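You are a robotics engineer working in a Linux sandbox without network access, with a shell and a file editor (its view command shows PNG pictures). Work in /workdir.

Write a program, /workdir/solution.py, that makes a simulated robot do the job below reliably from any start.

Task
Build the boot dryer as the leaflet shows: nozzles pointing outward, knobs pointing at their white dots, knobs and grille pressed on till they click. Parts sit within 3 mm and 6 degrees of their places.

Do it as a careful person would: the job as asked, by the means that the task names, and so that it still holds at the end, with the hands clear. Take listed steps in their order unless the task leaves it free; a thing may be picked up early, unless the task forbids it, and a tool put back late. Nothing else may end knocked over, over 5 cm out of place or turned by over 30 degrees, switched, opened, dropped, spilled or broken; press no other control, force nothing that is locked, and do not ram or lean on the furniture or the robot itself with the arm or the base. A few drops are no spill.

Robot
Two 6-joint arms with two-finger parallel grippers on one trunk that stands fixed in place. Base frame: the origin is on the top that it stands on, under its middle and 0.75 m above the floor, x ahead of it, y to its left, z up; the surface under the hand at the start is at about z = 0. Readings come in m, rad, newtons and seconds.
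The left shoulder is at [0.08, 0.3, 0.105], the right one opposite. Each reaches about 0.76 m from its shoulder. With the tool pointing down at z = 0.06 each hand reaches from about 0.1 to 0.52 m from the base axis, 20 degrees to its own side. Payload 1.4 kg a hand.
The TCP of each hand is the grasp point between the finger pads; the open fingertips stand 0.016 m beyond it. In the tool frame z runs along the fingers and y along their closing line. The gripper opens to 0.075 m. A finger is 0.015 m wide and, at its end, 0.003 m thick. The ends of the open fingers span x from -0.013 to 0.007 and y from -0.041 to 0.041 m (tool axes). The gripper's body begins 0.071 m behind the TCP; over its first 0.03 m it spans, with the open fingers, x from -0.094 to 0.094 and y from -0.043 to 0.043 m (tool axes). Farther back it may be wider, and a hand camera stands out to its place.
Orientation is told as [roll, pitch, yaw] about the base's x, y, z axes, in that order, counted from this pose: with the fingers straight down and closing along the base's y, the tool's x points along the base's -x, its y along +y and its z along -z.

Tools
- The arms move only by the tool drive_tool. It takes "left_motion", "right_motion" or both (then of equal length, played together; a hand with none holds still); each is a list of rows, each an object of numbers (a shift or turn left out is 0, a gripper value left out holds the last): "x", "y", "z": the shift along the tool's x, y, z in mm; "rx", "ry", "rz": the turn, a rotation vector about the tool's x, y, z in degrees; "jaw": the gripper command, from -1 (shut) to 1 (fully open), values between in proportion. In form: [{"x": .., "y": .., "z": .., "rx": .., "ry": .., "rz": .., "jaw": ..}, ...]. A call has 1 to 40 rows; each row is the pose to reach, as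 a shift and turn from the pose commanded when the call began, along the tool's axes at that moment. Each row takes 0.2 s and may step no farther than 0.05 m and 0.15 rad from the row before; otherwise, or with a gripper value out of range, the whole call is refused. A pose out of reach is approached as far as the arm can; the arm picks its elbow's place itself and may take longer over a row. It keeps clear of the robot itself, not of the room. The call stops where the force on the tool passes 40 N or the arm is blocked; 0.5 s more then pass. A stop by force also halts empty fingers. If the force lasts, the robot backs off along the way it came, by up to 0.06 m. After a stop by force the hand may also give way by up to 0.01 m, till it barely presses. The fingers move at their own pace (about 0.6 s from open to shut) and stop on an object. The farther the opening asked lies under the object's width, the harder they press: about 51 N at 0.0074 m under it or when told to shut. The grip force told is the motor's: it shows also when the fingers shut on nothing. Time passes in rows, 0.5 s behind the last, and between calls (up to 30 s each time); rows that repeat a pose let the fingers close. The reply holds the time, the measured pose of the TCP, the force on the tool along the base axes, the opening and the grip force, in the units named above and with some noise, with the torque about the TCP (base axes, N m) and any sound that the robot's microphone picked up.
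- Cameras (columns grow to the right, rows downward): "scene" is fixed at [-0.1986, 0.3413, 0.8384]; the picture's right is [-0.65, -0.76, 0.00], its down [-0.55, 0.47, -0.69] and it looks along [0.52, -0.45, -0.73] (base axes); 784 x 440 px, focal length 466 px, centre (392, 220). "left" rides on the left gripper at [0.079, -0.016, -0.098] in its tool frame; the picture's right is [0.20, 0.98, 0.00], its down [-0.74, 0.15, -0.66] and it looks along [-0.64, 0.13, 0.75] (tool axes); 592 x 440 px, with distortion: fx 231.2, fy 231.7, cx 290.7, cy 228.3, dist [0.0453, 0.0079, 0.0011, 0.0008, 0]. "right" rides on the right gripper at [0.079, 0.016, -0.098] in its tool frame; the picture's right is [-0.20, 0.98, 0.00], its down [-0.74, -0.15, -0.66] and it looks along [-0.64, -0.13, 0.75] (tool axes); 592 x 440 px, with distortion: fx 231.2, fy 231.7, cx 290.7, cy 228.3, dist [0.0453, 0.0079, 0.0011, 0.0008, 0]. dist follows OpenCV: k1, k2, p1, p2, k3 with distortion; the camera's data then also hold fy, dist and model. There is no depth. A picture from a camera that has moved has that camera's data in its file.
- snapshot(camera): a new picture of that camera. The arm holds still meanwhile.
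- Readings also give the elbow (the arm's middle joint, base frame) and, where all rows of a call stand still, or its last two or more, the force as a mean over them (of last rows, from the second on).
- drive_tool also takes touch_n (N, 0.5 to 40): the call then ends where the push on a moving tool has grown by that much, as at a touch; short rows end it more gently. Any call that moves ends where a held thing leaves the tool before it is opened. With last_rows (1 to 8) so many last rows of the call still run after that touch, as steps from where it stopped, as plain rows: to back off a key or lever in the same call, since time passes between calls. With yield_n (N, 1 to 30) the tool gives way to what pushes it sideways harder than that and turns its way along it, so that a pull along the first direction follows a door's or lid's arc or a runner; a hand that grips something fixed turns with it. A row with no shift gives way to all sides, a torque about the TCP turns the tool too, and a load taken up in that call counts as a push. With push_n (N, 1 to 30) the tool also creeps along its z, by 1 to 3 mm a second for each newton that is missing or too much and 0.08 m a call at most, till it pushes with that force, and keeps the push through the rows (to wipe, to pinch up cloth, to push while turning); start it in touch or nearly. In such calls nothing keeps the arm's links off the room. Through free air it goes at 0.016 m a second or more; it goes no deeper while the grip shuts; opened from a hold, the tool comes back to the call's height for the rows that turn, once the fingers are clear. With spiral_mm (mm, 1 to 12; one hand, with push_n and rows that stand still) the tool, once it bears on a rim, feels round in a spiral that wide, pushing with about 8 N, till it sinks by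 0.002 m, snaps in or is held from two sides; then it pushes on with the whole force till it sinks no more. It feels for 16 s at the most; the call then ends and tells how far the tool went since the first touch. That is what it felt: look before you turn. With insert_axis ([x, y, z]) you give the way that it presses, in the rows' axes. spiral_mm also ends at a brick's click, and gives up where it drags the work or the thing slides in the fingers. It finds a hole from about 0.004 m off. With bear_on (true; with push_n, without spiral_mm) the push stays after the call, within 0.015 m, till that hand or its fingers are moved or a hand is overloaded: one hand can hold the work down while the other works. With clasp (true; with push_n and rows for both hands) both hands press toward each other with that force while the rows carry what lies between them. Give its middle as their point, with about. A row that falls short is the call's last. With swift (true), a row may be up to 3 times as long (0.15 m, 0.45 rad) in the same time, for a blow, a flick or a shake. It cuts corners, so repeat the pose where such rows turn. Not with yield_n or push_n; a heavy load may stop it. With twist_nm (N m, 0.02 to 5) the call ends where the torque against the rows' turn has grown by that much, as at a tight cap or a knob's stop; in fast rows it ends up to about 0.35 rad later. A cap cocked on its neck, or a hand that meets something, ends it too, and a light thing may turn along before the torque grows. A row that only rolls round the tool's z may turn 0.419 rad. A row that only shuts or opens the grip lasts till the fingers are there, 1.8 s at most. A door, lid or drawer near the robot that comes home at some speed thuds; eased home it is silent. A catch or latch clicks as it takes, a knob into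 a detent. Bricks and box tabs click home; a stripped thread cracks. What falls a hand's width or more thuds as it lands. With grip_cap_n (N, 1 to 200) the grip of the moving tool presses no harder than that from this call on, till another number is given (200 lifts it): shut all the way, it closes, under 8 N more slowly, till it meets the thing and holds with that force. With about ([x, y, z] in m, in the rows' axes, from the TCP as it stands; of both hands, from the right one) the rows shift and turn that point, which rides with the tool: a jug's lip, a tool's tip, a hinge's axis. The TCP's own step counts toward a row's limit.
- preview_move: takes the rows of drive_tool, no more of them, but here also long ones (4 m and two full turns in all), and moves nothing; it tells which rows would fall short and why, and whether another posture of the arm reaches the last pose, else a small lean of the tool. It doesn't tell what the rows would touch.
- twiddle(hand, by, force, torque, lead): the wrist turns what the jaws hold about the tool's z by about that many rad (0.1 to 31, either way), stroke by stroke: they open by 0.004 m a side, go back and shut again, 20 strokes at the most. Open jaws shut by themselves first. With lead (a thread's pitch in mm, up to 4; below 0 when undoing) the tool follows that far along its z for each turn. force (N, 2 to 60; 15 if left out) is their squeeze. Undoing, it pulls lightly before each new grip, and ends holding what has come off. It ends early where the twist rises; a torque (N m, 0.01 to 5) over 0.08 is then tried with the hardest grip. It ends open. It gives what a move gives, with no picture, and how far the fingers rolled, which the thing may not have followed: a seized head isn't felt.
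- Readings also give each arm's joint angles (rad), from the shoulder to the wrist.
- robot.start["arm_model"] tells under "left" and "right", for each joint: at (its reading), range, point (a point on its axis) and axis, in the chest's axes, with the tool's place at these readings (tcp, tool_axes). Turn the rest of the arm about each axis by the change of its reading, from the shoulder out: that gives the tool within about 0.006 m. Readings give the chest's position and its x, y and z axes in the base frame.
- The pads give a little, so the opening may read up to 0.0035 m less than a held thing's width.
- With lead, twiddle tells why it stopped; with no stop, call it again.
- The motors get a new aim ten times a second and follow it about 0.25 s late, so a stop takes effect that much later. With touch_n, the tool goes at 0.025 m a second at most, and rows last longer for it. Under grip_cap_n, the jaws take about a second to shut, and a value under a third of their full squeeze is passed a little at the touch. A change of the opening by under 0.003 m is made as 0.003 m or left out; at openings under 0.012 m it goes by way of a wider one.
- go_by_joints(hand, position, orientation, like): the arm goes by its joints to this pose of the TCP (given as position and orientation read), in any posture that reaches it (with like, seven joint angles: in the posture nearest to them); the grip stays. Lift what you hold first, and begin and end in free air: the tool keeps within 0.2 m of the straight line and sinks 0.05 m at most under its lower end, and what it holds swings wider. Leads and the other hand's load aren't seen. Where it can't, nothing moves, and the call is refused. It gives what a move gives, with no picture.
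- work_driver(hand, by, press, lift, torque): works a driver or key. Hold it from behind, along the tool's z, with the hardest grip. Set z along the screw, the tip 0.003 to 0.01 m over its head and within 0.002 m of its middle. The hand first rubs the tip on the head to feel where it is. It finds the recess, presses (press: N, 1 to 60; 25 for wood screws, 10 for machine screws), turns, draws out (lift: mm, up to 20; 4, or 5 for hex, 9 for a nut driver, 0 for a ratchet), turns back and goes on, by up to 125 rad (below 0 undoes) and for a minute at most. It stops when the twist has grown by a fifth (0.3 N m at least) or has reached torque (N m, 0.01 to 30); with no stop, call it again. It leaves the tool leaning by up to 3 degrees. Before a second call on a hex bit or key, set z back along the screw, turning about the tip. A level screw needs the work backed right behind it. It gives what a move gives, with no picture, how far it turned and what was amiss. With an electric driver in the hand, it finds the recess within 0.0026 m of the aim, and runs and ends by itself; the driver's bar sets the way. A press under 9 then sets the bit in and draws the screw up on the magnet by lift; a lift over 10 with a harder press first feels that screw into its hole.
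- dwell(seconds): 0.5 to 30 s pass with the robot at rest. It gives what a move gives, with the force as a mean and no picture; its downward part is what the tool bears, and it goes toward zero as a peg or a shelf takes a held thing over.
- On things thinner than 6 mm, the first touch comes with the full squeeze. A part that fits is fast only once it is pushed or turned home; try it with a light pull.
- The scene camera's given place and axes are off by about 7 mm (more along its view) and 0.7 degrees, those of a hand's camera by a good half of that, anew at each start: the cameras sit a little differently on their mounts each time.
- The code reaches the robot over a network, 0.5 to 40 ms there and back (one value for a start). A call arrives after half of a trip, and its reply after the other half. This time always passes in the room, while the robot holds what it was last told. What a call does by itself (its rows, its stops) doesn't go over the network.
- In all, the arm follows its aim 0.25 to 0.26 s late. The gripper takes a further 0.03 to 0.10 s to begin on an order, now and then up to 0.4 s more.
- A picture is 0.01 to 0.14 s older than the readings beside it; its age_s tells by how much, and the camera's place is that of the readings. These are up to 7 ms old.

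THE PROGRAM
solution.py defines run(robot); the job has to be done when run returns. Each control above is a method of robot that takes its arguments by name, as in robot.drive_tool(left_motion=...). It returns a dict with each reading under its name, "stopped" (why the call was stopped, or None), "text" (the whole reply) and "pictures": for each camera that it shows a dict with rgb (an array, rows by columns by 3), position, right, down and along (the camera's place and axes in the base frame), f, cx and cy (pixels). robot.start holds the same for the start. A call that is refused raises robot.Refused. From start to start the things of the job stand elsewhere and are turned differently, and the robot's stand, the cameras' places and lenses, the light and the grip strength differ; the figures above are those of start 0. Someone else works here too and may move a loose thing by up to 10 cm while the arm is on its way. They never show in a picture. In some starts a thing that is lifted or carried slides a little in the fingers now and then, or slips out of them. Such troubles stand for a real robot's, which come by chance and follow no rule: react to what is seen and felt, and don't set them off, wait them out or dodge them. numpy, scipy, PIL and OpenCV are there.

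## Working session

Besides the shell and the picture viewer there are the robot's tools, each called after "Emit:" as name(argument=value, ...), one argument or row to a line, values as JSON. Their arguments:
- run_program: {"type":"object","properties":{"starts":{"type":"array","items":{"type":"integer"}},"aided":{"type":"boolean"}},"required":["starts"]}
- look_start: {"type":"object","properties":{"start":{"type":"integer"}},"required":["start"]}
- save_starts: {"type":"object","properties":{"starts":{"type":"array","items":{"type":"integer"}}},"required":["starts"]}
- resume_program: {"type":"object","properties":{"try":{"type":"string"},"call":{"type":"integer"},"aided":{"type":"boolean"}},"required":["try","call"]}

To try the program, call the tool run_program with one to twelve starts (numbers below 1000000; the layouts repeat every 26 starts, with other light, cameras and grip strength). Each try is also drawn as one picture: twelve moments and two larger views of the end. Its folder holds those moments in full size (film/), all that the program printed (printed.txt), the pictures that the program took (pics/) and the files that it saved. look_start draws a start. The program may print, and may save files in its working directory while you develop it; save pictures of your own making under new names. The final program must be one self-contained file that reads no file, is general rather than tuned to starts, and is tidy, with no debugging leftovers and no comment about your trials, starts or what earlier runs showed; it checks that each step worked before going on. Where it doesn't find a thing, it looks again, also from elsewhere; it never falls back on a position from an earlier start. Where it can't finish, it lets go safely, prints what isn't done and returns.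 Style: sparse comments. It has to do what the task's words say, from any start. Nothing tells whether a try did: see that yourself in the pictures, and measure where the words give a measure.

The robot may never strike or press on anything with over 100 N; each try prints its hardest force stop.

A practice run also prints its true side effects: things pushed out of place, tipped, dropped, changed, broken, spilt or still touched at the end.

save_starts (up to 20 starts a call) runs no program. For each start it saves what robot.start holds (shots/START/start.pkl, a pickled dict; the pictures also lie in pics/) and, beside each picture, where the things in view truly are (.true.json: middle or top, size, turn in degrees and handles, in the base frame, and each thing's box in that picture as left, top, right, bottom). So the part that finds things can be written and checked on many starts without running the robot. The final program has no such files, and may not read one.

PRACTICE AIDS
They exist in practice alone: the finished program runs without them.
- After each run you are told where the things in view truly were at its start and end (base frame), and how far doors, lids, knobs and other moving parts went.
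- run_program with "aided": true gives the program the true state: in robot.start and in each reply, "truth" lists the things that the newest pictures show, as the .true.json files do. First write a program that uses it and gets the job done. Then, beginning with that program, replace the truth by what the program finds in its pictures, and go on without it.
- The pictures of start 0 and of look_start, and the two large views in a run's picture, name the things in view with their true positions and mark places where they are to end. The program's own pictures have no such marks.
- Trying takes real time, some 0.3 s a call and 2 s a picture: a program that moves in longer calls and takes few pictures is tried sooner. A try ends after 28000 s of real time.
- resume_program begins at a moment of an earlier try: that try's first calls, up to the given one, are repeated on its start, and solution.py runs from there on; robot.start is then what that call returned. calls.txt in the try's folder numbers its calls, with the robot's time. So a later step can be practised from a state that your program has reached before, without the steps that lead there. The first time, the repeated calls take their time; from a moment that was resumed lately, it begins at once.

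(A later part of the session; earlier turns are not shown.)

```bash
cd /workdir && cat src/60_parts.py src/65_scene.py
```

```text
# ---------------------------------------------------------------- the parts and the leaflet's steps

AZIMUTHS, TILTS = np.meshgrid(np.arange(36) * 10 * DEG, np.arange(-29, 31) * 6 * DEG, indexing='ij')


class Hold:
    """The grips, by azimuth and tilt, that pinch a part across a width at a height, at an offset from its axis (mm).

    Flat faces take the azimuth `facing` or its opposite, within a tolerance (degrees). A shallow hold uses
    the very tips of the fingers. A rough hold only serves to move the part about on the table. With a cant
    the fingers lean across their closing line and rock the part over as they shut.
    """

    def __init__(self, shape, width, height, facing=0, tolerance=90, at=(0, 0), cant=0, shallow=False, rough=False):
        self.width, self.point, self.rough = width * MM, np.array([*at, height]) * MM, rough
        self.liking = 0.2 - abs(cant) / 200 if rough else 1
        top = shape.corners[:, 2].max()
        self.opening = min(OPEN, self.width + (0.017 if cant else 0.026))
        self.narrow = min(OPEN, self.width + (0.017 if cant else 0.011))
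        self.parting = OPEN if top > 0.06 else min(OPEN, self.width + 0.014)
        self.pad = (0.012 if shallow else 0.008) * Z
        self.grips = pointing(np.tile(self.point, AZIMUTHS.shape + (1,)), AZIMUTHS, TILTS) @ shift(-self.pad)
        balls = hand_balls('left', self.width)
        room = distance(shape.blocks, apply(self.grips, balls[:, :3])) - balls[:, 3]
        self.allowed = (room > np.where(balls[:, 2] < -0.07, 0.013, -0.002)).all(-1)
        self.depth = top - self.point[2] + 0.012
        askew = np.abs(wrap(AZIMUTHS - facing * DEG, np.pi))
        self.allowed &= askew < (tolerance + 1) * DEG
        self.cost = 0.008 * np.abs(TILTS - 12 * DEG) + (0.02 * askew if tolerance < 90 else 0)
        if shape.sweeps:
            bulge = self.bulge(shape)
            self.allowed &= rough | (bulge < 0.0003)
            self.cost = self.cost + np.minimum(2 * bulge, 0.04)
        self.rock = shift(self.point) @ turn(0, cant * DEG) @ shift(-self.point)
        self.grips = self.rock @ self.grips

    def above_table(self, pose):
        """Which grips keep the hand off the table with the part at this pose."""
        tools = pose @ self.grips
        return (lowest(tools, hand_balls('left', self.width)) > 0.001) & (tools[..., 2, 2] < -0.4)

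    def bulge(self, shape):
        """For each grip, by how much a spout would stand in a finger's way above the pinch."""
        centres, _, radii, _ = (column[shape.sweeps[0][:, 2] > self.point[2]] for column in shape.sweeps)
        centres, balls = apply(inv(self.grips), centres), finger_balls(0)[::2]
        aside = (norm(centres[..., None, ::2] - balls[:, :3:2]) - balls[:, 3] - 0.002).min(-1).clip(0)
        proud = np.abs(centres[..., 1]) + np.sqrt((radii ** 2 - aside ** 2).clip(0)) - self.width / 2
        return np.where(aside < radii, proud + 0.03 * centres[..., 2].clip(None, 0), 0).max(-1, initial=0)


def lying(shape, down):
    """The pose of a shape on the table, its middle over the origin, with this direction pointing down."""
    T = from_twist(np.r_[0, 0, 0, Rotation.align_vectors([-Z], [down])[0].as_rotvec()])
    x, y, _ = apply(T, shape.middle[None])[0]
    return shift([-x, -y, -apply(T, shape.corners)[:, 2].min()]) @ T


class Kind:
    """A sort of part; turns tells how many of its yaws, in steps of ten degrees, look alike.

    Each of its sides is a direction that points down when it has fallen over.
    """

    def __init__(self, name, shape, colour, turns, holds, sides=(), clicks=False, swivels=False):
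        self.name, self.shape, self.colour, self.turns = name, shape, colour, turns
        shape.colour = colour
        self.holds, self.clicks, self.swivels = [Hold(shape, **hold) for hold in holds], clicks, swivels
        self.rests = [np.eye(4)] + [lying(shape, side) for side in sides]
        self.inside, around = shape.probes(0.72), shape.probes(1, 0.016)
        self.around = around[distance(shape.blocks, around) > 0.012]

    def rest(self, pose):
        """The rest that is nearest to a pose."""
        return max(self.rests, key=lambda rest: rest[2, :3] @ pose[2, :3])

    def yaws(self, rest):
        """The headings at which the part looks different in a rest."""
        turns = self.turns if abs(rest[2, 2]) > 0.9 else 1
        return np.arange(0, 359 / turns, 15) * DEG

    def like(self, old, new):
        """A new pose, with the old one's turn about the part's axis where that doesn't show."""
        return new @ turn(2, -heading(inv(old) @ new)) if self.turns == 36 else new

    def spun(self, pose):
        """An upright pose turned in steps through all the part's different looks."""
        return pose @ turn(2, self.yaws(pose)) if lean(pose) < 0.3 else pose[None]


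def nozzle(name, colour, spine, mouth):
    holds = [dict(width=37.5, height=25), dict(width=37.5, height=14, shallow=True),
             dict(width=37.5, height=22, shallow=True, rough=True), dict(width=37, height=38, tolerance=40, rough=True)]
    return Kind(name, nozzle_shape(spine, mouth), colour, 1, holds, [(0.17, 1, 0), (0.17, -1, 0)], swivels=True)


CEDAR = Kind('cedar block', cedar_shape(), 'brown', 2,
             [dict(width=40, height=38, facing=90, tolerance=30),
              *(dict(width=14, height=38, tolerance=0, cant=cant, shallow=True, rough=True) for cant in (0, 16, -16, 28, -28)),
              dict(width=40, height=37, facing=90, tolerance=0, at=(0, -3), shallow=True, rough=True)], [Y, X])
FILTER = Kind('filter', filter_shape(), 'green', 2,
              [dict(width=6, height=19.9, tolerance=0, shallow=True), dict(width=47.6, height=8, shallow=True)])
GRILLE = Kind('grille', grille_shape(), 'white', 36, [dict(width=59.6, height=12, shallow=True)], clicks=True)
HEAT_KNOB = Kind('heat knob', knob_shape(14.5, 13.4, 12.8), 'red', 1, [dict(width=28.8, height=10, shallow=True)],
                 clicks=True)
TIMER_KNOB = Kind('timer knob', knob_shape(16.9, 16.1, 15.3), 'black', 1, [dict(width=34, height=10, shallow=True)],
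                  clicks=True)
CUP = Kind('drip cup', cup_shape(), 'blue', 36, [dict(width=60, height=8, shallow=True)])
TUBE = Kind('air tube', tube_shape(94.7, 19.1, 18.2), 'white', 36, [dict(width=38, height=50)], [X])
EXTENSION = Kind('extension', tube_shape(72, 18.8, 18.7), 'blue', 36, [dict(width=38, height=32)], [X])
BOOT = nozzle('boot nozzle', 'black', [(3.37, 51), (11.1, 63.5), (40.05, 86.05)], 0)
SHOE = nozzle('shoe nozzle', 'orange', [(3.53, 45.2), (9.3, 53.4), (34.4, 69.7)], 8.8)


@dataclass(eq=False)
class Part:
    """One of the parts; a cramped one stands so near the robot that the robot is asked about each grip."""
    kind: Kind
    pose: np.ndarray
    place: 'Place' = None
    cramped: bool = False

    @property
    def blocks(self):
        """The blocks that bound it; a loose part's are given the wider a berth the higher they are."""
        berth = 0 if self.place else 0.06
        return [(T, half + berth * T[2, 3], corner + berth * T[2, 3]) for T, half, corner in self.kind.shape.blocks_at(self.pose)]


@dataclass(eq=False)
class Place:
    """Where a part belongs in the dryer's frame, and the height of its foot as it starts to go on."""
    kind: Kind
    x: float
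    y: float
    seat: float
    entry: float
    yaw: float = 0.0
    below: 'Place' = None
    part: Part = None
    tries: int = 0
    setbacks: int = 0
    sound: bool = False
    done: bool = False

    @property
    def depth(self):
        return (self.entry - self.seat) * MM

    def pose(self):
        return standing(self.x * MM, self.y * MM, self.yaw, self.seat * MM)


def leaflet_steps():
    left = np.pi / 2
    cups = [Place(CUP, x, y, DECK, SPIGOT_TOP) for x, y in SPIGOTS]
    tubes = [Place(TUBE, cup.x, cup.y, DECK + 14, SPIGOT_TOP, below=cup) for cup in cups]

    def on(kind, below, shoulder):
        seat = below.seat + shoulder
        return Place(kind, below.x, below.y, seat, seat + 20, np.sign(below.y) * left, below)

    extensions = [on(EXTENSION, tube, 75) for tube in tubes[:2]]
    well = Place(FILTER, WELL_X, 0, 38, 56, left)
    return [[Place(CEDAR, SLOT_X, 0, 28.5, DECK, left), well],
            [Place(GRILLE, WELL_X, 0, DECK, 58, below=well)],
            [Place(HEAT_KNOB, HEAT_X, 0, DECK, 57, left), Place(TIMER_KNOB, TIMER_X, 0, DECK, 57, left)],
            cups, tubes, extensions,
            [on(BOOT, extension, 52) for extension in extensions],
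            [on(SHOE, tube, 75) for tube in tubes[2:]]]


# ---------------------------------------------------------------- planning

PARKED = np.array([0, -0.7, 1.75, 1.15, 0, 0])
LOOK_HEIGHT = 0.13


def overlook(tools, level=False):
    return backed_off(tools, np.maximum(1.05 * (LOOK_HEIGHT - tools[..., 2, 3]), 0.06), level)


@dataclass
class Move:
    """One carry of a part: the arm, its grip, and the pose to reach, on the table or in the dryer's frame."""
    score: float
    part: Part
    hand: str
    hold: Hold
    grip: np.ndarray
    target: np.ndarray
    place: Place = None
    held: np.ndarray = None
    gripped: np.ndarray = None


def best_of(moves):
    return max((move for move in moves if move and move.score > 0), key=lambda move: move.score, default=None)


def merit(hold, take, give):
    """Favours room at both ends and upright fingers."""
    least = np.minimum(take, give)
    return np.where(least > 0.002, 0.06 + least.clip(None, 0.015) + 0.2 * (take + give) - hold.cost, -1)


class Planner:
    """Knows what stands where, and chooses grips that have room both at the start and at the goal."""

    def __init__(self, calibration, arms):
        self.calibration, self.arms = calibration, arms
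        self.steps, self.parts, self.room, self.leaflet = leaflet_steps(), [], {}, None
        self.banned = {hand: [] for hand in arms}
        self.keep_off, self.swivel = KEEP_OFF, False
        self.rng = np.random.default_rng(0)

    def open_places(self):
        return [place for step in self.steps for place in step if not place.done]

    def bulk(self, hand, q):
        return Space(self.calibration, hand, [], OPEN).balls(self.calibration.frames(hand, q))

    def blocks(self, hand, without=(), other_parked=True):
        """Everything but the table and the dryer."""
        other = next(arm for arm in self.arms.values() if arm.hand != hand)
        centres, radii = self.bulk(other.hand, PARKED if other_parked else other.q)
        blocks = [slab(centre - r, centre + r, r) for centre, r in zip(centres, radii) if r > 0.01]
        return sum([part.blocks for part in self.parts if part not in without] + list(self.room.values()), blocks)

    def space(self, hand, gap, part=None, held=None):
        """The free space of a hand that holds part at pose held in the tool frame, or nothing."""
        probes = np.zeros((0, 3)) if held is None else apply(held, part.kind.shape.probes())
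        blocks = self.blocks(hand, [part], False) + DRYER.blocks_at(self.calibration.dryer) + [TABLE]
        return Space(self.calibration, hand, blocks, gap, probes)

    def rate(self, hand, hold, gap, blocks, keep_off, floor, tools, wanted, lifts, level=False):
        """The least room, among blocks and to the joints' limits, as each wanted tool pose is raised or left."""
        arm, height = self.arms[hand], lowest(tools, hand_balls(hand, gap)) - floor
        wanted = wanted & (height > -0.002)
        for tool in self.banned[hand]:
            wanted &= norm(((tools - tool) * [1, 1, 1, 15]).reshape(wanted.shape + (-1,))) > 0.3
        tools, score = tools[wanted], np.full(wanted.shape, -1.0)
        postures = [arm.joints(raised(tools, lift)) for lift in lifts]
        room = np.min([(joint_room(hand, q) - 0.035) / 6 for q in postures], 0)
        room[room < -0.002] = -1
        room = np.minimum(room, np.maximum(1.5 * height, 6 * height - 0.006)[wanted])
        ways_out = [backed_off(tools, 0.025, level), backed_off(tools, 0.045, level), overlook(tools, level)]
        for away in ways_out + [raised(tools, 0.04)] * (floor == 0):
            postures.append(arm.joints(away))
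            way = (self.calibration.tool(hand, postures[-1]) - tools)[:, :3, 3]
            slips_off = (np.abs((way * tools[:, :3, 1]).sum(1)) < (gap - hold.width) / 2 - 0.003) | (way[:, 2] > hold.depth)
            meant = (away - tools)[:, :3, 3]
            room[~(slips_off & ((way * meant).sum(1) > 0.4 * norm(meant) ** 2))] = -1
        space = Space(self.calibration, hand, blocks, gap, keep_off=keep_off)
        for q in postures:
            live = room > -0.005
            room[live] = np.minimum(room[live], space.clearance(q[live]))
        score[wanted] = room
        return score

    def rate_on_table(self, hand, hold, tools, wanted, *without, cramped=False):
        blocks = self.blocks(hand, without) + DRYER.blocks_at(self.calibration.dryer)
        gap, keep_off = (hold.narrow, -0.002) if cramped else (hold.opening, self.keep_off)
        return self.rate(hand, hold, gap, blocks, keep_off, 0, tools, wanted & (tools[..., 2, 2] < -0.4), [0])

    def rate_on_dryer(self, hand, hold, tools, wanted, place, *without, levels=(False, True)):
        dryer = self.calibration.dryer
        blocks = self.blocks(hand, [*without, place.below and place.below.part])
        blocks += [block for block in DRYER.blocks_at(dryer)[2:] if norm((block[0] - dryer @ place.pose())[:2, 3]) > MM]
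        wanted = wanted & (tools[..., 2, 0] < 0.3) & (tools[..., 2, 2] < 0.2)
        lifts = [0] if place.part else [0, place.depth, place.depth + 0.016]
        return np.max([self.rate(hand, hold, hold.parting, blocks, self.keep_off, DECK * MM, tools, wanted, lifts, level)
                       for level in levels if place.kind.swivels or not level], 0)

    def room_at(self, move, tool, place, levels=(False, True)):
        if place:
            return self.rate_on_dryer(move.hand, move.hold, tool[None], True, place, move.part, levels=levels)[0]
        return self.rate_on_table(move.hand, move.hold, tool[None], True, move.part, cramped=move.part.cramped)[0]

    def leaves_level(self, move, tool):
        """Whether the hand had better come to and leave a seated nozzle on the level."""
        place = move.part.place
        if not place or not place.kind.swivels:
            return False
        return self.room_at(move, tool, place, [False]) < min(0.006, self.room_at(move, tool, place, [True]))

    def retarget(self, move):
        """Turns the goal to the nearest yaw that will do and has room for the grip as it really is."""
        kind = move.part.kind
        angles = wrap(np.linspace(0, 2 * np.pi, 36 if kind.swivels else kind.turns, endpoint=False))
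        tools = self.calibration.dryer @ move.target @ turn(2, angles) @ inv(move.held)
        room = self.rate_on_dryer(move.hand, move.hold, tools, True, move.place, move.part)
        if room.max() < -0.003:
            raise Failed(f'the {kind.name} has shifted too far in the fingers')
        enough = 0.001 if kind.swivels else 0.008
        move.target = move.target @ turn(2, angles[np.argmax(room.clip(None, enough) - 0.002 * np.abs(angles))])

    @staticmethod
    def screen(arm, gap, tools, score):
        """Keeps those of the best grips that the robot allows; one that it only just allows scores low."""
        kept = np.full(score.shape, -1.0)
        for k in sorted(zip(*np.nonzero(score > 0.002)), key=lambda k: -score[k])[:80]:
            if all(arm.reaches(backed_off(tools[k], by), gap) for by in (0.003, 0.04)):
                kept[k] = score[k] + 0.003 if arm.reaches(backed_off(tools[k], -0.005), gap) else 0.003
        return kept

    def rate_take(self, hand, hold, part, *without):
        """Scores of the grips on a loose part; low where the camera would not see it."""
        tools = part.pose @ hold.grips
        score = self.rate_on_table(hand, hold, tools, hold.allowed, part, *without, cramped=part.cramped)
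        if part.cramped:
            score = self.screen(self.arms[hand], hold.narrow, tools, score)
        good = score > 0.003
        eyes = (np.array([overlook(tools[good]), backed_off(tools[good], 0.037)]) @ MOUNT[hand])[..., :3, 3]
        rays = between(apply(part.pose, hold.point[None]), eyes, 10)
        hidden = distance(self.blocks(hand, [part, *without]), rays).min((0, 1)) < 0.003
        score[good] = np.where(hidden, 0.003, score[good])
        return score

    def rate_give(self, hand, hold, place):
        """Scores of the grips at a place, each for the best of the yaws that will do, and those yaws."""
        swivel = self.swivel and place.kind.swivels
        tools = self.calibration.dryer @ place.pose() @ hold.grips
        score = self.rate_on_dryer(hand, hold, tools, (hold.allowed | swivel) & (not hold.rough), place)
        steps = np.arange(-17, 19) if swivel else np.arange(0, 36, 36 // place.kind.turns)
        rolled = np.array([np.roll(score, -k, 0) for k in steps])
        if swivel:
            rolled = rolled.clip(None, 0.015) * (1 - np.abs(steps) / 24)[:, None, None]
        return np.where(hold.allowed, rolled.max(0), -1), steps[rolled.argmax(0)] * 10 * DEG

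    def direct(self, parts, places):
        """Pairs the parts with the places; gives the easiest move of the best pairing, or None."""
        moves = {}
        for hand, hold in itertools.product(self.arms, places[0].kind.holds):
            takes = {part: self.rate_take(hand, hold, part) for part in parts}
            for place in places if any(take.max() > 0 for take in takes.values()) else ():
                give, yaws = self.rate_give(hand, hold, place)
                for part, take in takes.items():
                    score = merit(hold, take, give)
                    k = np.unravel_index(score.argmax(), score.shape)
                    move = Move(score[k], part, hand, hold, hold.grips[k], place.pose() @ turn(2, yaws[k]), place)
                    moves[part, place] = best_of([move, moves.get((part, place))])
        orders = itertools.permutations(places + [None] * (len(parts) - len(places)))
        pairings = [list(filter(None, map(moves.get, zip(parts, order)))) for order in orders]
        return best_of(max(pairings, key=lambda pairing: sum(move.score for move in pairing)))

    def reseat(self, place):
        """The move that turns a part on its seat the farthest toward its proper yaw."""
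        dryer, part, moves = self.calibration.dryer, place.part, []
        off = wrap(heading(dryer @ place.pose()) - heading(part.pose), 2 * np.pi / place.kind.turns)
        start = inv(dryer) @ standing(*(dryer @ place.pose())[:2, 3], heading(part.pose), place.seat * MM)
        for hand, hold in itertools.product(self.arms, place.kind.holds):
            score = self.rate_on_dryer(hand, hold, dryer @ start @ hold.grips, not hold.rough, place, part)
            least = np.where(hold.allowed, score, -1)
            for k in range(1, int(abs(off) / DEG / 10) + 2):
                least = np.minimum(least, np.roll(score, -k * int(np.sign(off)), 0))
                best = merit(hold, least, least)
                target = start @ turn(2, np.clip(off, -10 * k * DEG, 10 * k * DEG))
                moves.append(Move(best.max() * k, part, hand, hold, hold.grips[best == best.max()][0], target, place))
        return best_of(moves)

    def free_spots(self, part, count, rest=np.eye(4)):
        """Poses on the table with room all round."""
        size = np.abs(apply(rest, part.kind.shape.corners)[:, :2]).max()
        spots = self.rng.uniform(self.bounds[0] + [0.1, 0.07, 0.012], self.bounds[1] - [0.1, 0.07, -0.012], (4000, 3))
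        blocks = self.blocks('left', [part]) + STAND + DRYER.blocks_at(self.calibration.dryer)
        spots = spots[distance(blocks, spots, 0.1) > size + 0.025][:count]
        return shift(spots * [1, 1, 0]) @ turn(2, self.rng.uniform(-np.pi, np.pi, len(spots))) @ rest

    def at_spots(self, hand, hold, score, spots, part):
        """For each spot the best of some grips that have this score elsewhere, and the room at both ends."""
        best = np.where(len(spots) and hold.above_table(spots[0]), merit(hold, score, score), -1).ravel()
        good = np.flatnonzero(best > 0)
        if not len(good):
            return np.full(len(spots), -1.0), spots
        good = good[np.argsort(self.rng.uniform(0, 0.01, len(good)) - best[good])[:12]]
        grips = hold.grips.reshape(-1, 4, 4)[good]
        there = self.rate_on_table(hand, hold, spots[:, None] @ grips, True, part)
        both = np.minimum(there, score.ravel()[good]) + 0.1 * there
        return both.max(1), grips[both.argmax(1)]

    def relay(self, part, places, spots=None):
        """The best move of a part to a free spot from which it can go to one of the places, or else be stood up."""
        options = list(itertools.product(self.arms, part.kind.holds))
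        takes = [self.rate_take(hand, hold, part) for hand, hold in options]
        if np.max(takes) < 0.002:
            return None
        spots = self.free_spots(part, 600) if spots is None else spots
        gives = [np.max([self.rate_give(hand, hold, place)[0] for place in places], 0) if places else
                 0.015 * (hold.allowed & hold.above_table(np.eye(4))) for hand, hold in options]
        onward = np.max([self.at_spots(*option, give, spots, part)[0] for option, give in zip(options, gives)], 0)
        spots, onward, moves = spots[onward > 0.007], onward[onward > 0.007], []
        for (hand, hold), take in zip(options, takes) if len(spots) else ():
            score, grips = self.at_spots(hand, hold, take, spots, part)
            way = norm(spots[:, :3, 3] - part.pose[:3, 3])
            score = np.where(score > 0.002, np.minimum(score, onward) + 0.3 * (score + onward) + 0.01 * (1.5 - way), -1)
            best = score.argmax()
            moves.append(Move(score[best] * hold.liking, part, hand, hold, grips[best], spots[best]))
        return best_of(moves)

    def unblock(self, part):
        """The best move of a neighbour that keeps the fingers from a part."""
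        near = [other for other in self.parts
                if other is not part and not other.place and norm((other.pose - part.pose)[:3, 3]) < 0.17]
        options = list(itertools.product(self.arms, part.kind.holds))

        def room(*group):
            return max(self.rate_take(*option, part, *group).max() for option in options)

        groups, gain = [*itertools.combinations(near, 1), *itertools.combinations(near, 2)], max(room(), 0) + 0.004
        for other in (other for group in groups if room(*group) > gain for other in group):
            spots = self.free_spots(other, 800)
            spots = spots[norm(spots[:, :3, 3] - part.pose[:3, 3]) > 0.18]
            move = self.relay(other, [place for place in self.open_places() if place.kind is other.kind], spots)
            if move:
                return move
        return None

    def options(self, places):
        """Moves toward filling these places, the simplest first; None where a way is shut."""
        for place in places:
            if place.part:
                yield self.reseat(place)
        places = [place for place in places if not place.part]
        for kind in dict.fromkeys(place.kind for place in places):
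            parts = [part for part in self.parts if part.kind is kind and not part.place]
            free = [place for place in places if place.kind is kind]
            if kind.swivels:
                self.swivel = False
                free = [min(free, key=lambda place: sum((self.rate_give(hand, kind.holds[0], place)[0] > 0).sum()
                                                        for hand in self.arms))]
            for self.swivel in (False, True)[:1 + kind.swivels]:
                yield self.direct(parts, free)
                yield best_of(self.relay(part, free) for part in parts)
            self.swivel = True
            for part in parts:
                if lean(part.pose) > 0.3:
                    yield self.relay(part, [], self.free_spots(part, 600, kind.rest(part.pose)))
            yield best_of(self.unblock(part) for part in parts)

    def choose(self, places):
        """The next move; failing that with less room to the robot, and then also of those that went wrong."""
        for _ in range(1 + any(self.banned.values())):
            for self.keep_off in (KEEP_OFF, KEEP_OFF - 0.003, 0.005):
                for move in filter(None, self.options(places)):
                    return move
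                for part in self.parts:
                    part.cramped |= distance(STAND, part.pose[:3, 3], 0.2) < 0.11
            self.banned = {hand: [] for hand in self.arms}
        return None
```

```bash
cd /workdir && cat src/90_builder.py; cat dev/t14.py dev/load.py
```

```text
# ---------------------------------------------------------------- building

def upright(pose, point):
    """A pose set straight about one of its points."""
    x, y, z = apply(pose, point[None])[0]
    return standing(x, y, heading(pose), z) @ shift(-point)


class Builder(Surveyor):
    def measure_held(self, view, move):
        """Finds how the part lies in the fingers, where it may have slid or swung round the pinch."""
        mount, kind, pad = self.calibration.mount(move.hand), move.part.kind, shift(move.hold.pad)

        def near(held, play):
            A = adjoint(inv(held) @ pad)
            spread = A @ np.diag(np.square(play)) @ A.T * MM ** 2 + spread_of(0, 0, 0.03)
            return search_fit(kind.shape, view, inv(mount) @ held, spread, self.rng)

        wide = [6, 0.6, 6, 10, 120, 10]
        still, moved = near(move.gripped, [1.2, 0.6, 1.2, 8, 20, 8]), near(move.gripped, wide)
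        if max(still.share, moved.share) < 0.4:
            swung = pad @ turn(1, np.array([-4, -3, -2, -1, 1, 2, 3, 4]) * 0.3) @ inv(pad) @ move.gripped
            others = [near(held, wide) for held in [*swung, *kind.spun(move.gripped)[1:]]]
            moved = max([moved] + [found for found in others if found.share > 0.5], key=lambda found: found.score)
        best = moved if moved.score > still.score + 0.08 * still.count else still
        if best.share > (0.3 if best is still else 0.4):
            move.held = kind.like(move.held, mount @ best.pose)
            move.gripped = move.held if best is moved else move.gripped

    def approach(self, arm, move):
        """Brings the open fingers round the part; tells whether the plan still holds for what is seen."""
        part, hold, planned = move.part, move.hold, move.part.pose
        level = self.leaves_level(move, planned @ move.grip)
        lookout = overlook(planned @ move.grip, level)
        self.go(arm, arm.joints(lookout), hold.parting if part.place else hold.narrow if part.cramped else hold.opening)
        for close in (False, True):
            view = self.look(arm.hand)
            if part.place:
                self.sight(view, self.in_the_way(view))
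                pose = self.measure(view, part, spread_of([0.0012, 0.0012, 0.002], 0.005, 0.008))
                part.pose = upright(part.pose if pose is None else pose, hold.point)
            else:
                angle = 0.02 if close else 0.04 if lean(part.pose) < 0.05 else 0.12
                spread = on_table(part.pose, 0.002 if close else 0.005, angle)
                pose = self.measure(view, part, spread, any_yaw=not close)
                if pose is None and not self.hidden(view, part):
                    self.mirages.append(part)
                    self.lose(part, part.pose[:3, 3])
                    arm.line_to(lookout)
                    return False
                part.pose = part.pose if pose is None else pose
            tool = part.pose @ move.grip
            if not close:
                self.review(view, part)
                if self.lost_at is not None or norm(to_twist(inv(planned) @ part.pose)[3:]) > 12 * DEG:
                    return False
                if self.room_at(move, tool, part.place, [level]) < -0.001:
                    return False
                if not arm.allows(*backed_off(tool, [0.03, 0.015, 0.005 if part.cramped else -0.005], level)):
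                    part.cramped = not part.place
                    raise Failed('the hand would come too near the robot')
                arm.line_to(backed_off(tool, 0.037, level))
        arm.line_to(backed_off(tool, 0.019, level))
        arm.settle(backed_off(tool, 0.018, level), hold.pad, 0.0015, 3)
        arm.line_to(backed_off(tool, 0.001, level), 0.008)
        arm.settle(tool, hold.pad, 0.001, 7)
        if norm(arm.miss(tool, hold.pad)) > 0.004:
            arm.adrift = True
            arm.withdraw(level)
            raise Failed(f'the fingers did not get round the {part.kind.name}')
        return True

    def grasp(self, arm, move):
        part, hold = move.part, move.hold
        move.held = inv(arm.tool) @ part.pose @ hold.rock
        move.held[1, 3] -= apply(move.held, hold.point[None])[0, 1]
        move.gripped = move.held
        arm.jaws(0)
        if not -0.005 < arm.gap - hold.width < 0.003 or arm.gap < 0.002:
            self.let_go(arm, move)
            self.lose(part, part.pose[:3, 3])
            raise Failed(f'the grip on the {part.kind.name} missed')

    def look_held(self, arm, move):
        self.feel(arm, move.part)
        view = self.look(arm.hand)
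        self.measure_held(view, move)
        move.part.pose = arm.tool @ move.held
        return view

    def let_go(self, arm, move):
        move.part.pose, move.held = arm.tool @ move.held, None
        level = self.leaves_level(move, arm.tool)
        arm.jaws(move.hold.parting)
        arm.withdraw(level)

    def footing(self, move):
        """The tool pose that sets a part down, leaning or a little high if the hand needs that to clear the table."""
        leans = np.array([0, 2, -2, 4, -4, 6, -6, 9, -9]) * DEG
        tools = move.target @ inv(move.held) @ turn(1, leans)
        low = apply(np.r_[[move.target], tools @ move.held], move.part.kind.shape.corners)[..., 2].min(1)
        tools = raised(tools, (low[0] - low[1:])[:, None])
        fall = (0.001 - lowest(tools, hand_balls(move.hand, move.hold.opening))).clip(0)
        tools = raised(tools, fall[:, None])
        room = self.rate_on_table(move.hand, move.hold, tools, fall < 0.015, move.part)
        if room.max() < -0.003:
            raise Failed(f'there is no room to set the {move.part.kind.name} down')
        return tools[np.argmax(room.clip(None, 0.001) - fall - 0.015 * np.abs(leans))]

    def put_down(self, arm, move):
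        part = move.part
        self.go(arm, arm.joints(raised(move.target, 0.04) @ inv(move.held)), None, part, move.held)
        self.look_held(arm, move)
        tool, middle = self.footing(move), apply(move.held, part.kind.shape.middle[None])[0]
        arm.line_to(raised(tool, 0.004))
        arm.settle(raised(tool, 0.002), middle, 0.0015, 4)
        self.feel(arm, part)
        arm.press(middle, 4)
        self.let_go(arm, move)
        part.pose, part.cramped = move.target, False
        view = self.look(arm.hand)
        pose = self.measure(view, part, on_table(move.target, 0.004, 0.06))
        if pose is not None:
            part.pose = pose
        elif not self.hidden(view, part):
            self.lose(part, move.target[:3, 3])

    def put_away(self, arm, move, origin):
        """Sets down a part that could not be brought where it was meant to go: back, or on a free spot."""
        spots = np.r_[[origin], self.free_spots(move.part, 1500)]
        for _ in range(3):
            room = self.rate_on_table(arm.hand, move.hold, spots @ inv(move.held), True, move.part)
            best = np.argmax(room.clip(None, 0.012) - 0.005 * norm(spots[:, :3, 3] - origin[:3, 3]))
            move.target = spots[best] if room[best] > 0 else origin
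            spots = np.r_[[origin], spots[norm(spots[:, :3, 3] - move.target[:3, 3]) > 0.05]]
            with suppress(Failed):
                self.put_down(arm, move)
            if move.held is None or move.part not in self.parts:
                return
        arm.line_to(raised(arm.tool, -(arm.tool @ move.held)[2, 3]), touch_n=12)
        self.let_go(arm, move)
        self.lose(move.part, move.part.pose[:3, 3])

    def goal(self, view, move):
        """The part's seat, as this picture shows the dryer and the stack that it goes on."""
        below = move.place.below
        self.sight(view, self.in_the_way(view))
        goal = self.calibration.dryer @ move.target
        if below and below.kind in (TUBE, EXTENSION):
            pose = self.measure(view, below.part, spread_of([0.0012, 0.0012, 0.001], 0.006, 0.001))
            if pose is not None:
                goal[:3, 3] = apply(pose, (move.place.seat - below.seat) * MM * Z[None])[0]
        return goal

    def line_up(self, arm, move):
        """Holds the part straight over its place; gives the tool's pose at which it would be seated."""
        place, goal = move.place, self.calibration.dryer @ move.target
        for _ in range(3):
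            arm.line_to(raised(goal, place.depth + 0.01) @ inv(move.held))
            goal = self.goal(self.look_held(arm, move), move)
            off = to_twist(inv(move.part.pose) @ goal)
            if norm(off[:2]) < 0.004 and norm(off[3:]) < 3 * DEG:
                break
            if self.room_at(move, goal @ inv(move.held), place) < -0.003:
                raise Failed(f'the {place.kind.name} has shifted too far in the fingers')
        return goal @ inv(move.held)

    def enter(self, arm, move, seated):
        """Lowers the part a little way on to its place; tells whether it got past the rim."""
        depth, foot = move.place.depth, move.held[:3, 3]

        def entered():
            return -arm.miss(seated, foot)[2] < depth - 0.003

        arm.line_to(raised(seated, depth + 0.0035), 0.006)
        arm.settle(raised(seated, depth + 0.0022), foot, 0.0005, 9)
        arm.line_to(raised(seated, max(depth - 0.007, 0)), 0.003)
        for _ in range(4):
            if not entered():
                arm.settle(raised(seated, depth - 0.005), foot, 0, 1)
        if not entered():
            arm.press(foot, 8)
        self.feel(arm, move.part)
        return entered()

    def push_home(self, arm, move, seated):
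        """Presses the part on to its seat; tells whether it clicked or, if it makes no click, got there."""
        foot, kind = move.held[:3, 3], move.part.kind
        arm.line_to(seated, 0.005)
        for force in (15, 25, 34) if kind.clicks else (5, 15):
            arm.press(foot, force)
            self.feel(arm, move.part)
            if arm.clicked if kind.clicks else arm.miss(seated, foot)[2] > (-0.002 if force < 10 else -0.004):
                return True
        return False

    def put_on(self, arm, move):
        place, part = move.place, move.part
        self.retarget(move)
        seated = self.calibration.dryer @ move.target @ inv(move.held)
        self.go(arm, arm.joints(raised(seated, place.depth + 0.016)), None, part, move.held)
        if not arm.allows(raised(seated, 0.02), raised(seated, -0.028 if part.kind.clicks else -0.008)):
            raise Failed('the hand would come too near the robot')
        arm.clicked = False
        for farther in (0, 0, 0.002, -0.002):
            seated = self.line_up(arm, move)
            view_line = unit((seated @ move.held - seated @ MOUNT[arm.hand])[:3, 3] * [1, 1, 0])
            seated = shift(farther * view_line) @ seated
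            if self.enter(arm, move, seated) and self.push_home(arm, move, seated):
                part.place, place.part = place, part
                return
            arm.line_to(raised(arm.tool, seated[2, 3] + place.depth + 0.014 - arm.tool[2, 3]), 0.006)
        raise Failed(f'the {part.kind.name} does not go on')

    def turn_on_seat(self, arm, move):
        """Turns a seated part about its own axis to the yaw wanted, and presses it home again."""
        goal = standing(*move.part.pose[:2, 3], heading(self.calibration.dryer @ move.target), move.place.seat * MM)
        for _ in range(3):
            off = wrap(heading(goal) - heading(arm.tool @ move.held))
            if abs(off) < DEG:
                break
            for angle in np.linspace(-off, 0, 2 + int(abs(off) / 0.3))[1:]:
                arm.line_to(goal @ turn(2, angle) @ inv(move.held), 0.008)
            before = move.held
            self.look_held(arm, move)
            move.held = before @ turn(2, heading(inv(before) @ move.held))
        arm.clicked = True
        self.push_home(arm, move, goal @ inv(move.held))

    def inspect(self, place, view=None):
        """Measures how a part sits on its place, from a better side where this picture won't do."""
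        part, views = place.part, self.views_of(place.part)
        for view in itertools.islice(itertools.chain([view] if view else [], views), 3):
            self.sight(view, self.in_the_way(view))
            pose = self.measure(view, part, SEATED, any_yaw=part.kind.swivels, least=0.45)
            if pose is not None:
                part.pose = pose
                break
        else:
            if view and self.colour_share(view, part, part.kind.colour) < 0.2 and not self.hidden(view, part):
                self.lose(part, part.pose[:3, 3])
                raise Failed(f'the {part.kind.name} has come off')
        off = to_twist(inv(self.calibration.dryer @ place.pose()) @ part.pose)
        yaw = wrap(heading(part.pose) - heading(self.calibration.dryer) - place.yaw, 2 * np.pi / part.kind.turns)
        place.sound = off[2] < 0.003 and (part.kind.turns == 36 or abs(yaw) < 3 * DEG)
        place.done = place.sound or place.tries > (6 if part.kind.swivels else 2)

    def carry(self, move):
        arm, part, origin = self.arms[move.hand], move.part, move.part.pose
        blamed = origin @ move.grip
        try:
            self.make_way(arm)
            if not self.approach(arm, move):
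                return
            self.grasp(arm, move)
            if part.place:
                self.turn_on_seat(arm, move)
            else:
                origin, lifted = part.pose, raised(arm.tool, 0.04)
                arm.line_to(lifted if arm.allows(lifted) else backed_off(arm.tool, 0.04))
                self.look_held(arm, move)
                if not move.place:
                    return self.put_down(arm, move)
                blamed = self.calibration.dryer @ move.target @ move.grip
                self.put_on(arm, move)
        except Failed:
            self.banned[arm.hand].append(blamed)
            if move.held is not None and part.place:
                self.let_go(arm, move)
            elif move.held is not None and part in self.parts:
                self.put_away(arm, move, origin)
            raise
        self.let_go(arm, move)
        part.pose = self.calibration.dryer @ move.target
        move.place.tries += 1
        self.inspect(move.place, None if part.kind.swivels else self.look(arm.hand))

    def advance(self, places):
        """Does one thing toward filling these places."""
        self.watch()
        if self.lost_at is not None:
            self.search()
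        move = self.choose(places)
        if move:
            return self.carry(move)
        place = places[0]
        place.setbacks += 1
        if place.setbacks > 3:
            raise Stuck(f'no {place.kind.name} is to be had')
        for part in [part for part in self.parts if part.kind is place.kind and not part.place]:
            self.lose(part, part.pose[:3, 3])
        self.search()

    def build(self):
        self.prepare()
        self.search()
        problem, checked = 'it takes too many tries', False
        for _ in range(120):
            places = next(filter(None, ([place for place in step if not place.done] for step in self.steps)), None)
            if checked and not places:
                return
            try:
                if places:
                    self.advance(places)
                else:
                    checked = True
                    for place in self.steps[-2] + self.steps[-1]:
                        self.inspect(place)
            except Failed as failure:
                problem = failure
        raise Stuck(problem)


def run(robot):
    builder = Builder(robot)
    try:
        builder.build()
    except (Failed, Stuck) as failure:
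        print('Stopped because', failure)
    for arm in builder.arms.values():
        with suppress(Failed):
            builder.park(arm)
    left = [place.kind.name for place in itertools.chain(*builder.steps) if not place.sound]
    if left:
        print('Not properly fitted:', ', '.join(left))
from load import *
import time
def routes(s,m):
    arm=s.arms[m.hand]; tool=m.part.pose@m.grip; held=inv(m.grip); out=''
    end=(s.calibration.dryer@m.target if m.place else m.target)@m.grip
    legs=[('a',s.space(m.hand,OPEN),PARKED,arm.joints(overlook(tool,s.leaves_level(m,tool))))]
    if not m.part.place: legs.append(('b',s.space(m.hand,m.hold.width,m.part,held),arm.joints(raised(tool,0.04)),arm.joints(raised(end,(m.place.entry-m.place.seat+16)*MM if m.place else 0.04))))
    for name,sp,a,b in legs:
        t=time.time()
        try: r=sp.route(a,b)
        except Failed: out+=f'<{name} FAIL>'; continue
        L=norm(np.diff(s.calibration.tool(m.hand,densify(np.r_[[a],r],0.05))[:,:3,3],axis=0)).sum()
        if time.time()-t>6 or L>1.3: out+=f'<{name} {time.time()-t:.0f}s {L:.1f}m>'
    return out
def simulate(s,name):
    out=name+':'; t=time.time()
    for step in s.steps:
        for _ in range(12):
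            places=[p for p in step if not p.done]
            if not places: break
            m=s.choose(places)
            if not m:
                out+=' NONE:'+places[0].kind.name+str([(p.pose[:2,3]*1000).round() for p in s.parts if p.kind is places[0].kind and not p.place]); p=places[0].part or [p for p in s.parts if p.kind is places[0].kind and not p.place][0]; m=Move(0,p,'x',None,np.eye(4),places[0].pose(),places[0])
            else: out+=f" {m.part.kind.name[:2]}{m.hand[0].upper()}{'@' if m.part.place else '' if m.place else '>'}{round(np.sign(-m.grip[2,0])*(180-lean(m.grip)/DEG))}{'~'*m.hold.rough}{'!'*round((KEEP_OFF-s.keep_off)/0.006)}"+(f'({(m.score-.06)*1000:.0f})' if m.place and m.score<0.068 else '')
            if m.hold is not None: out+=routes(s,m)
            if m.place:
                m.part.place=m.place; m.place.part=m.part; m.part.pose=s.calibration.dryer@m.target
                off=wrap(heading(m.target)-m.place.yaw,2*np.pi/m.place.kind.turns)/DEG; m.place.done=abs(off)<1
                if not m.place.done: out+=f'[{off:.0f}]'
            else: m.part.pose=m.target
    print(out,f'{time.time()-t:.0f}s',flush=True)
if __name__=='__main__':
  for r in runs(sys.argv[1])[int(sys.argv[2])::2]:
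    s,d=offline(r,Builder); D,tr=truth(startof(r)); G=d['dryer']@inv(D)
    try: s.parts=[Part(KINDS[k],P) for k,P in pickle.load(open(f'/tmp/parts_{r}.pkl','rb'))]
    except IOError:
        s.detect()
        for k,P in tr:
            if min([norm((G@P)[:2,3]-p.pose[:2,3]) for p in s.parts if p.kind is k]+[1])>0.012 and k in s.missing(): s.parts.append(Part(k,G@P))
        pickle.dump([(p.kind.name,p.pose) for p in s.parts],open(f'/tmp/parts_{r}.pkl','wb'))
    simulate(s,r)
import sys; sys.path.insert(0,'/workdir/dev')
from core import *
import pickle,glob,json
np.set_printoptions(precision=1,suppress=True,linewidth=170)
def mm(T): return (to_twist(T)/np.repeat([MM,DEG],3)).round(1)
KINDS={k.name:k for k in (CEDAR,FILTER,GRILLE,HEAT_KNOB,TIMER_KNOB,CUP,TUBE,EXTENSION,BOOT,SHOE)}
def mk(e,final=True):
    if 'rgb' not in e:
        im=cv2.imread(e['file'],-1); e=dict(e,rgb=im[...,:3].copy(),free=np.packbits(im[...,3]>0))
    R=e['read']; v=View(e['camera'],dict(rgb=e['rgb'],f=e['focal'][0],fy=e['focal'][1],cx=e['centre'][0]+.5,cy=e['centre'][1]+.5,dist=e['dist'],position=R[:3,3],right=R[:3,0],down=R[:3,1],along=R[:3,2]))
    v.pose=e['final' if final else 'pose']; v.free=np.unpackbits(e['free']).reshape(v.free.shape); v.q=e['q']; v.way=e['way']; v.gap=e['gap']; v.mount=e['mount']; v.used=e['used']; v.notes=e.get('notes',[])
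    return v
class Lazy:
    def __init__(s,run,meta,final): s.run,s.meta,s.final=run,meta,final
    def __len__(s): return len(s.meta)
    def __getitem__(s,i):
        v=mk(dict(s.meta[i],file=f'/workdir/runs/{s.run}/v/{i}.png'),s.final); v.n=i; return v
def load(run,final=True):
    d=pickle.load(open(f'/workdir/runs/{run}/log.pkl','rb')); d['meta']=d['views']; d['views']=Lazy(run,d['meta'],final)
    d['dryer']=standing(*d['x'][:3]); return d
def crop(v,shape,T,size=330,label='',draw=True,gamma=0.7,pad=1.25):
    uv=v.pixels(apply(T,shape.corners)); c=(uv.min(0)+uv.max(0))/2; w=max((uv.max(0)-uv.min(0)).max()*pad,40); s=size/w
    if v.camera!='scene': s=-s
    M=np.array([[s,0,size/2-s*c[0]],[0,s,size/2-s*c[1]]])
    im=cv2.warpAffine((255*(v.rgb[...,::-1]/255.)**gamma).astype('u1'),M,(size,size),flags=cv2.INTER_CUBIC)
    if draw:
        e=Edges(v,shape,T,2)
        for p,o,wt in zip(e.uv,e.offset,e.weight):
            q=M@np.r_[p,1]; cv2.circle(im,(int(q[0]*4),int(q[1]*4)),5,(0,255,0) if abs(o)<0.8 and wt>0.3 else (0,0,255),-1,cv2.LINE_AA,2)
    cv2.putText(im,label,(3,14),0,0.45,(0,255,255),1); return im
def sheet(ims,cols,out='/workdir/v/a.png'):
    ims=list(ims)
    while len(ims)%cols: ims.append(ims[0]*0)
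    cv2.imwrite(out,np.vstack([np.hstack(ims[i:i+cols]) for i in range(0,len(ims),cols)]))
PAL=np.array([(120,170,200),(0,0,0),(255,255,255),(255,0,0),(0,200,0),(0,140,255),(40,60,130),(0,0,255),(255,0,255),(128,128,128)],'u1')
def up(v,im): return im[::-1,::-1].copy() if v.camera!='scene' else cv2.resize(im,(592,440))
NAMES={'boot nozzle':BOOT,'shoe nozzle':SHOE,'long air tube':TUBE,'short extension tube':EXTENSION,'drip cup':CUP,'cedar scent block':CEDAR,'dryer air filter':FILTER,'dryer intake grille':GRILLE}
def truth(start):
    out=[]; D=None
    for f in glob.glob(f'/workdir/shots/{start%26}/pics/*true.json'):
        for t in json.load(open(f))['things']:
            x,y=t['centre'][:2]
            if t['name']=='boot dryer base': D=standing(x,y,(t['yaw']+90)*DEG)
            elif t['name'] in NAMES:
                k=NAMES[t['name']]; T=standing(x,y,t['yaw']*DEG)@shift([{SHOE:-0.0105,BOOT:-0.014}.get(k,0),0,0])
                if not any(norm(T[:2,3]-o[1][:2,3])<0.01 for o in out): out.append((k,T))
    return D,out
def runs(pat): return sorted(r.split('/')[-2] for r in glob.glob(f'/workdir/runs/{pat}/log.pkl'))
def startof(r): return int(r.split('start')[1])
def calib(d):
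    c=Calibration(); c.x=d['x']; c.cov=d['cov']; return c
def offline(r,cls=None):
    d=load(r); st=pickle.load(open(f'/workdir/shots/{startof(r)%26}/start.pkl','rb'))
    s=(cls or Surveyor)(SimpleNamespace(start=st)); s.calibration.x=d['x']; s.calibration.cov=d['cov']; s.leaflet=d['leaflet']; s.bounds=d['bounds']; s.room=d['room']; s.room.pop('unknown',0)
    s.views=[v for v in d['views'] if v.used]
    for a in s.arms.values(): a.q=PARKED.copy()
    return s,d
def restore(r,parts=None):
    s,d=offline(r,Builder); s.parts=[]
    for name,P,placed in parts or d['parts']:
        part=Part(KINDS[name],P); s.parts.append(part)
        if placed:
            pl=min((p for st in s.steps for p in st if p.kind is part.kind),key=lambda p:norm((s.calibration.dryer@p.pose()-P)[:3,3])); part.place=pl; pl.part=part; pl.done=True
    return s,d
def todo(s): return next(filter(None,([p for p in st if not p.done] for st in s.steps)),None)
def tell(s,m): return m and f"{m.part.kind.name} {m.hand} {'reseat' if m.part.place else 'place' if m.place else 'relay'} to {(m.target[:2,3]*1000).round()} tilt {np.sign(-m.grip[2,0])*(180-lean(m.grip)/DEG):.0f} hold {m.part.kind.holds.index(m.hold)} score {m.score*1000:.0f} keep {s.keep_off*1000:.0f}"
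```

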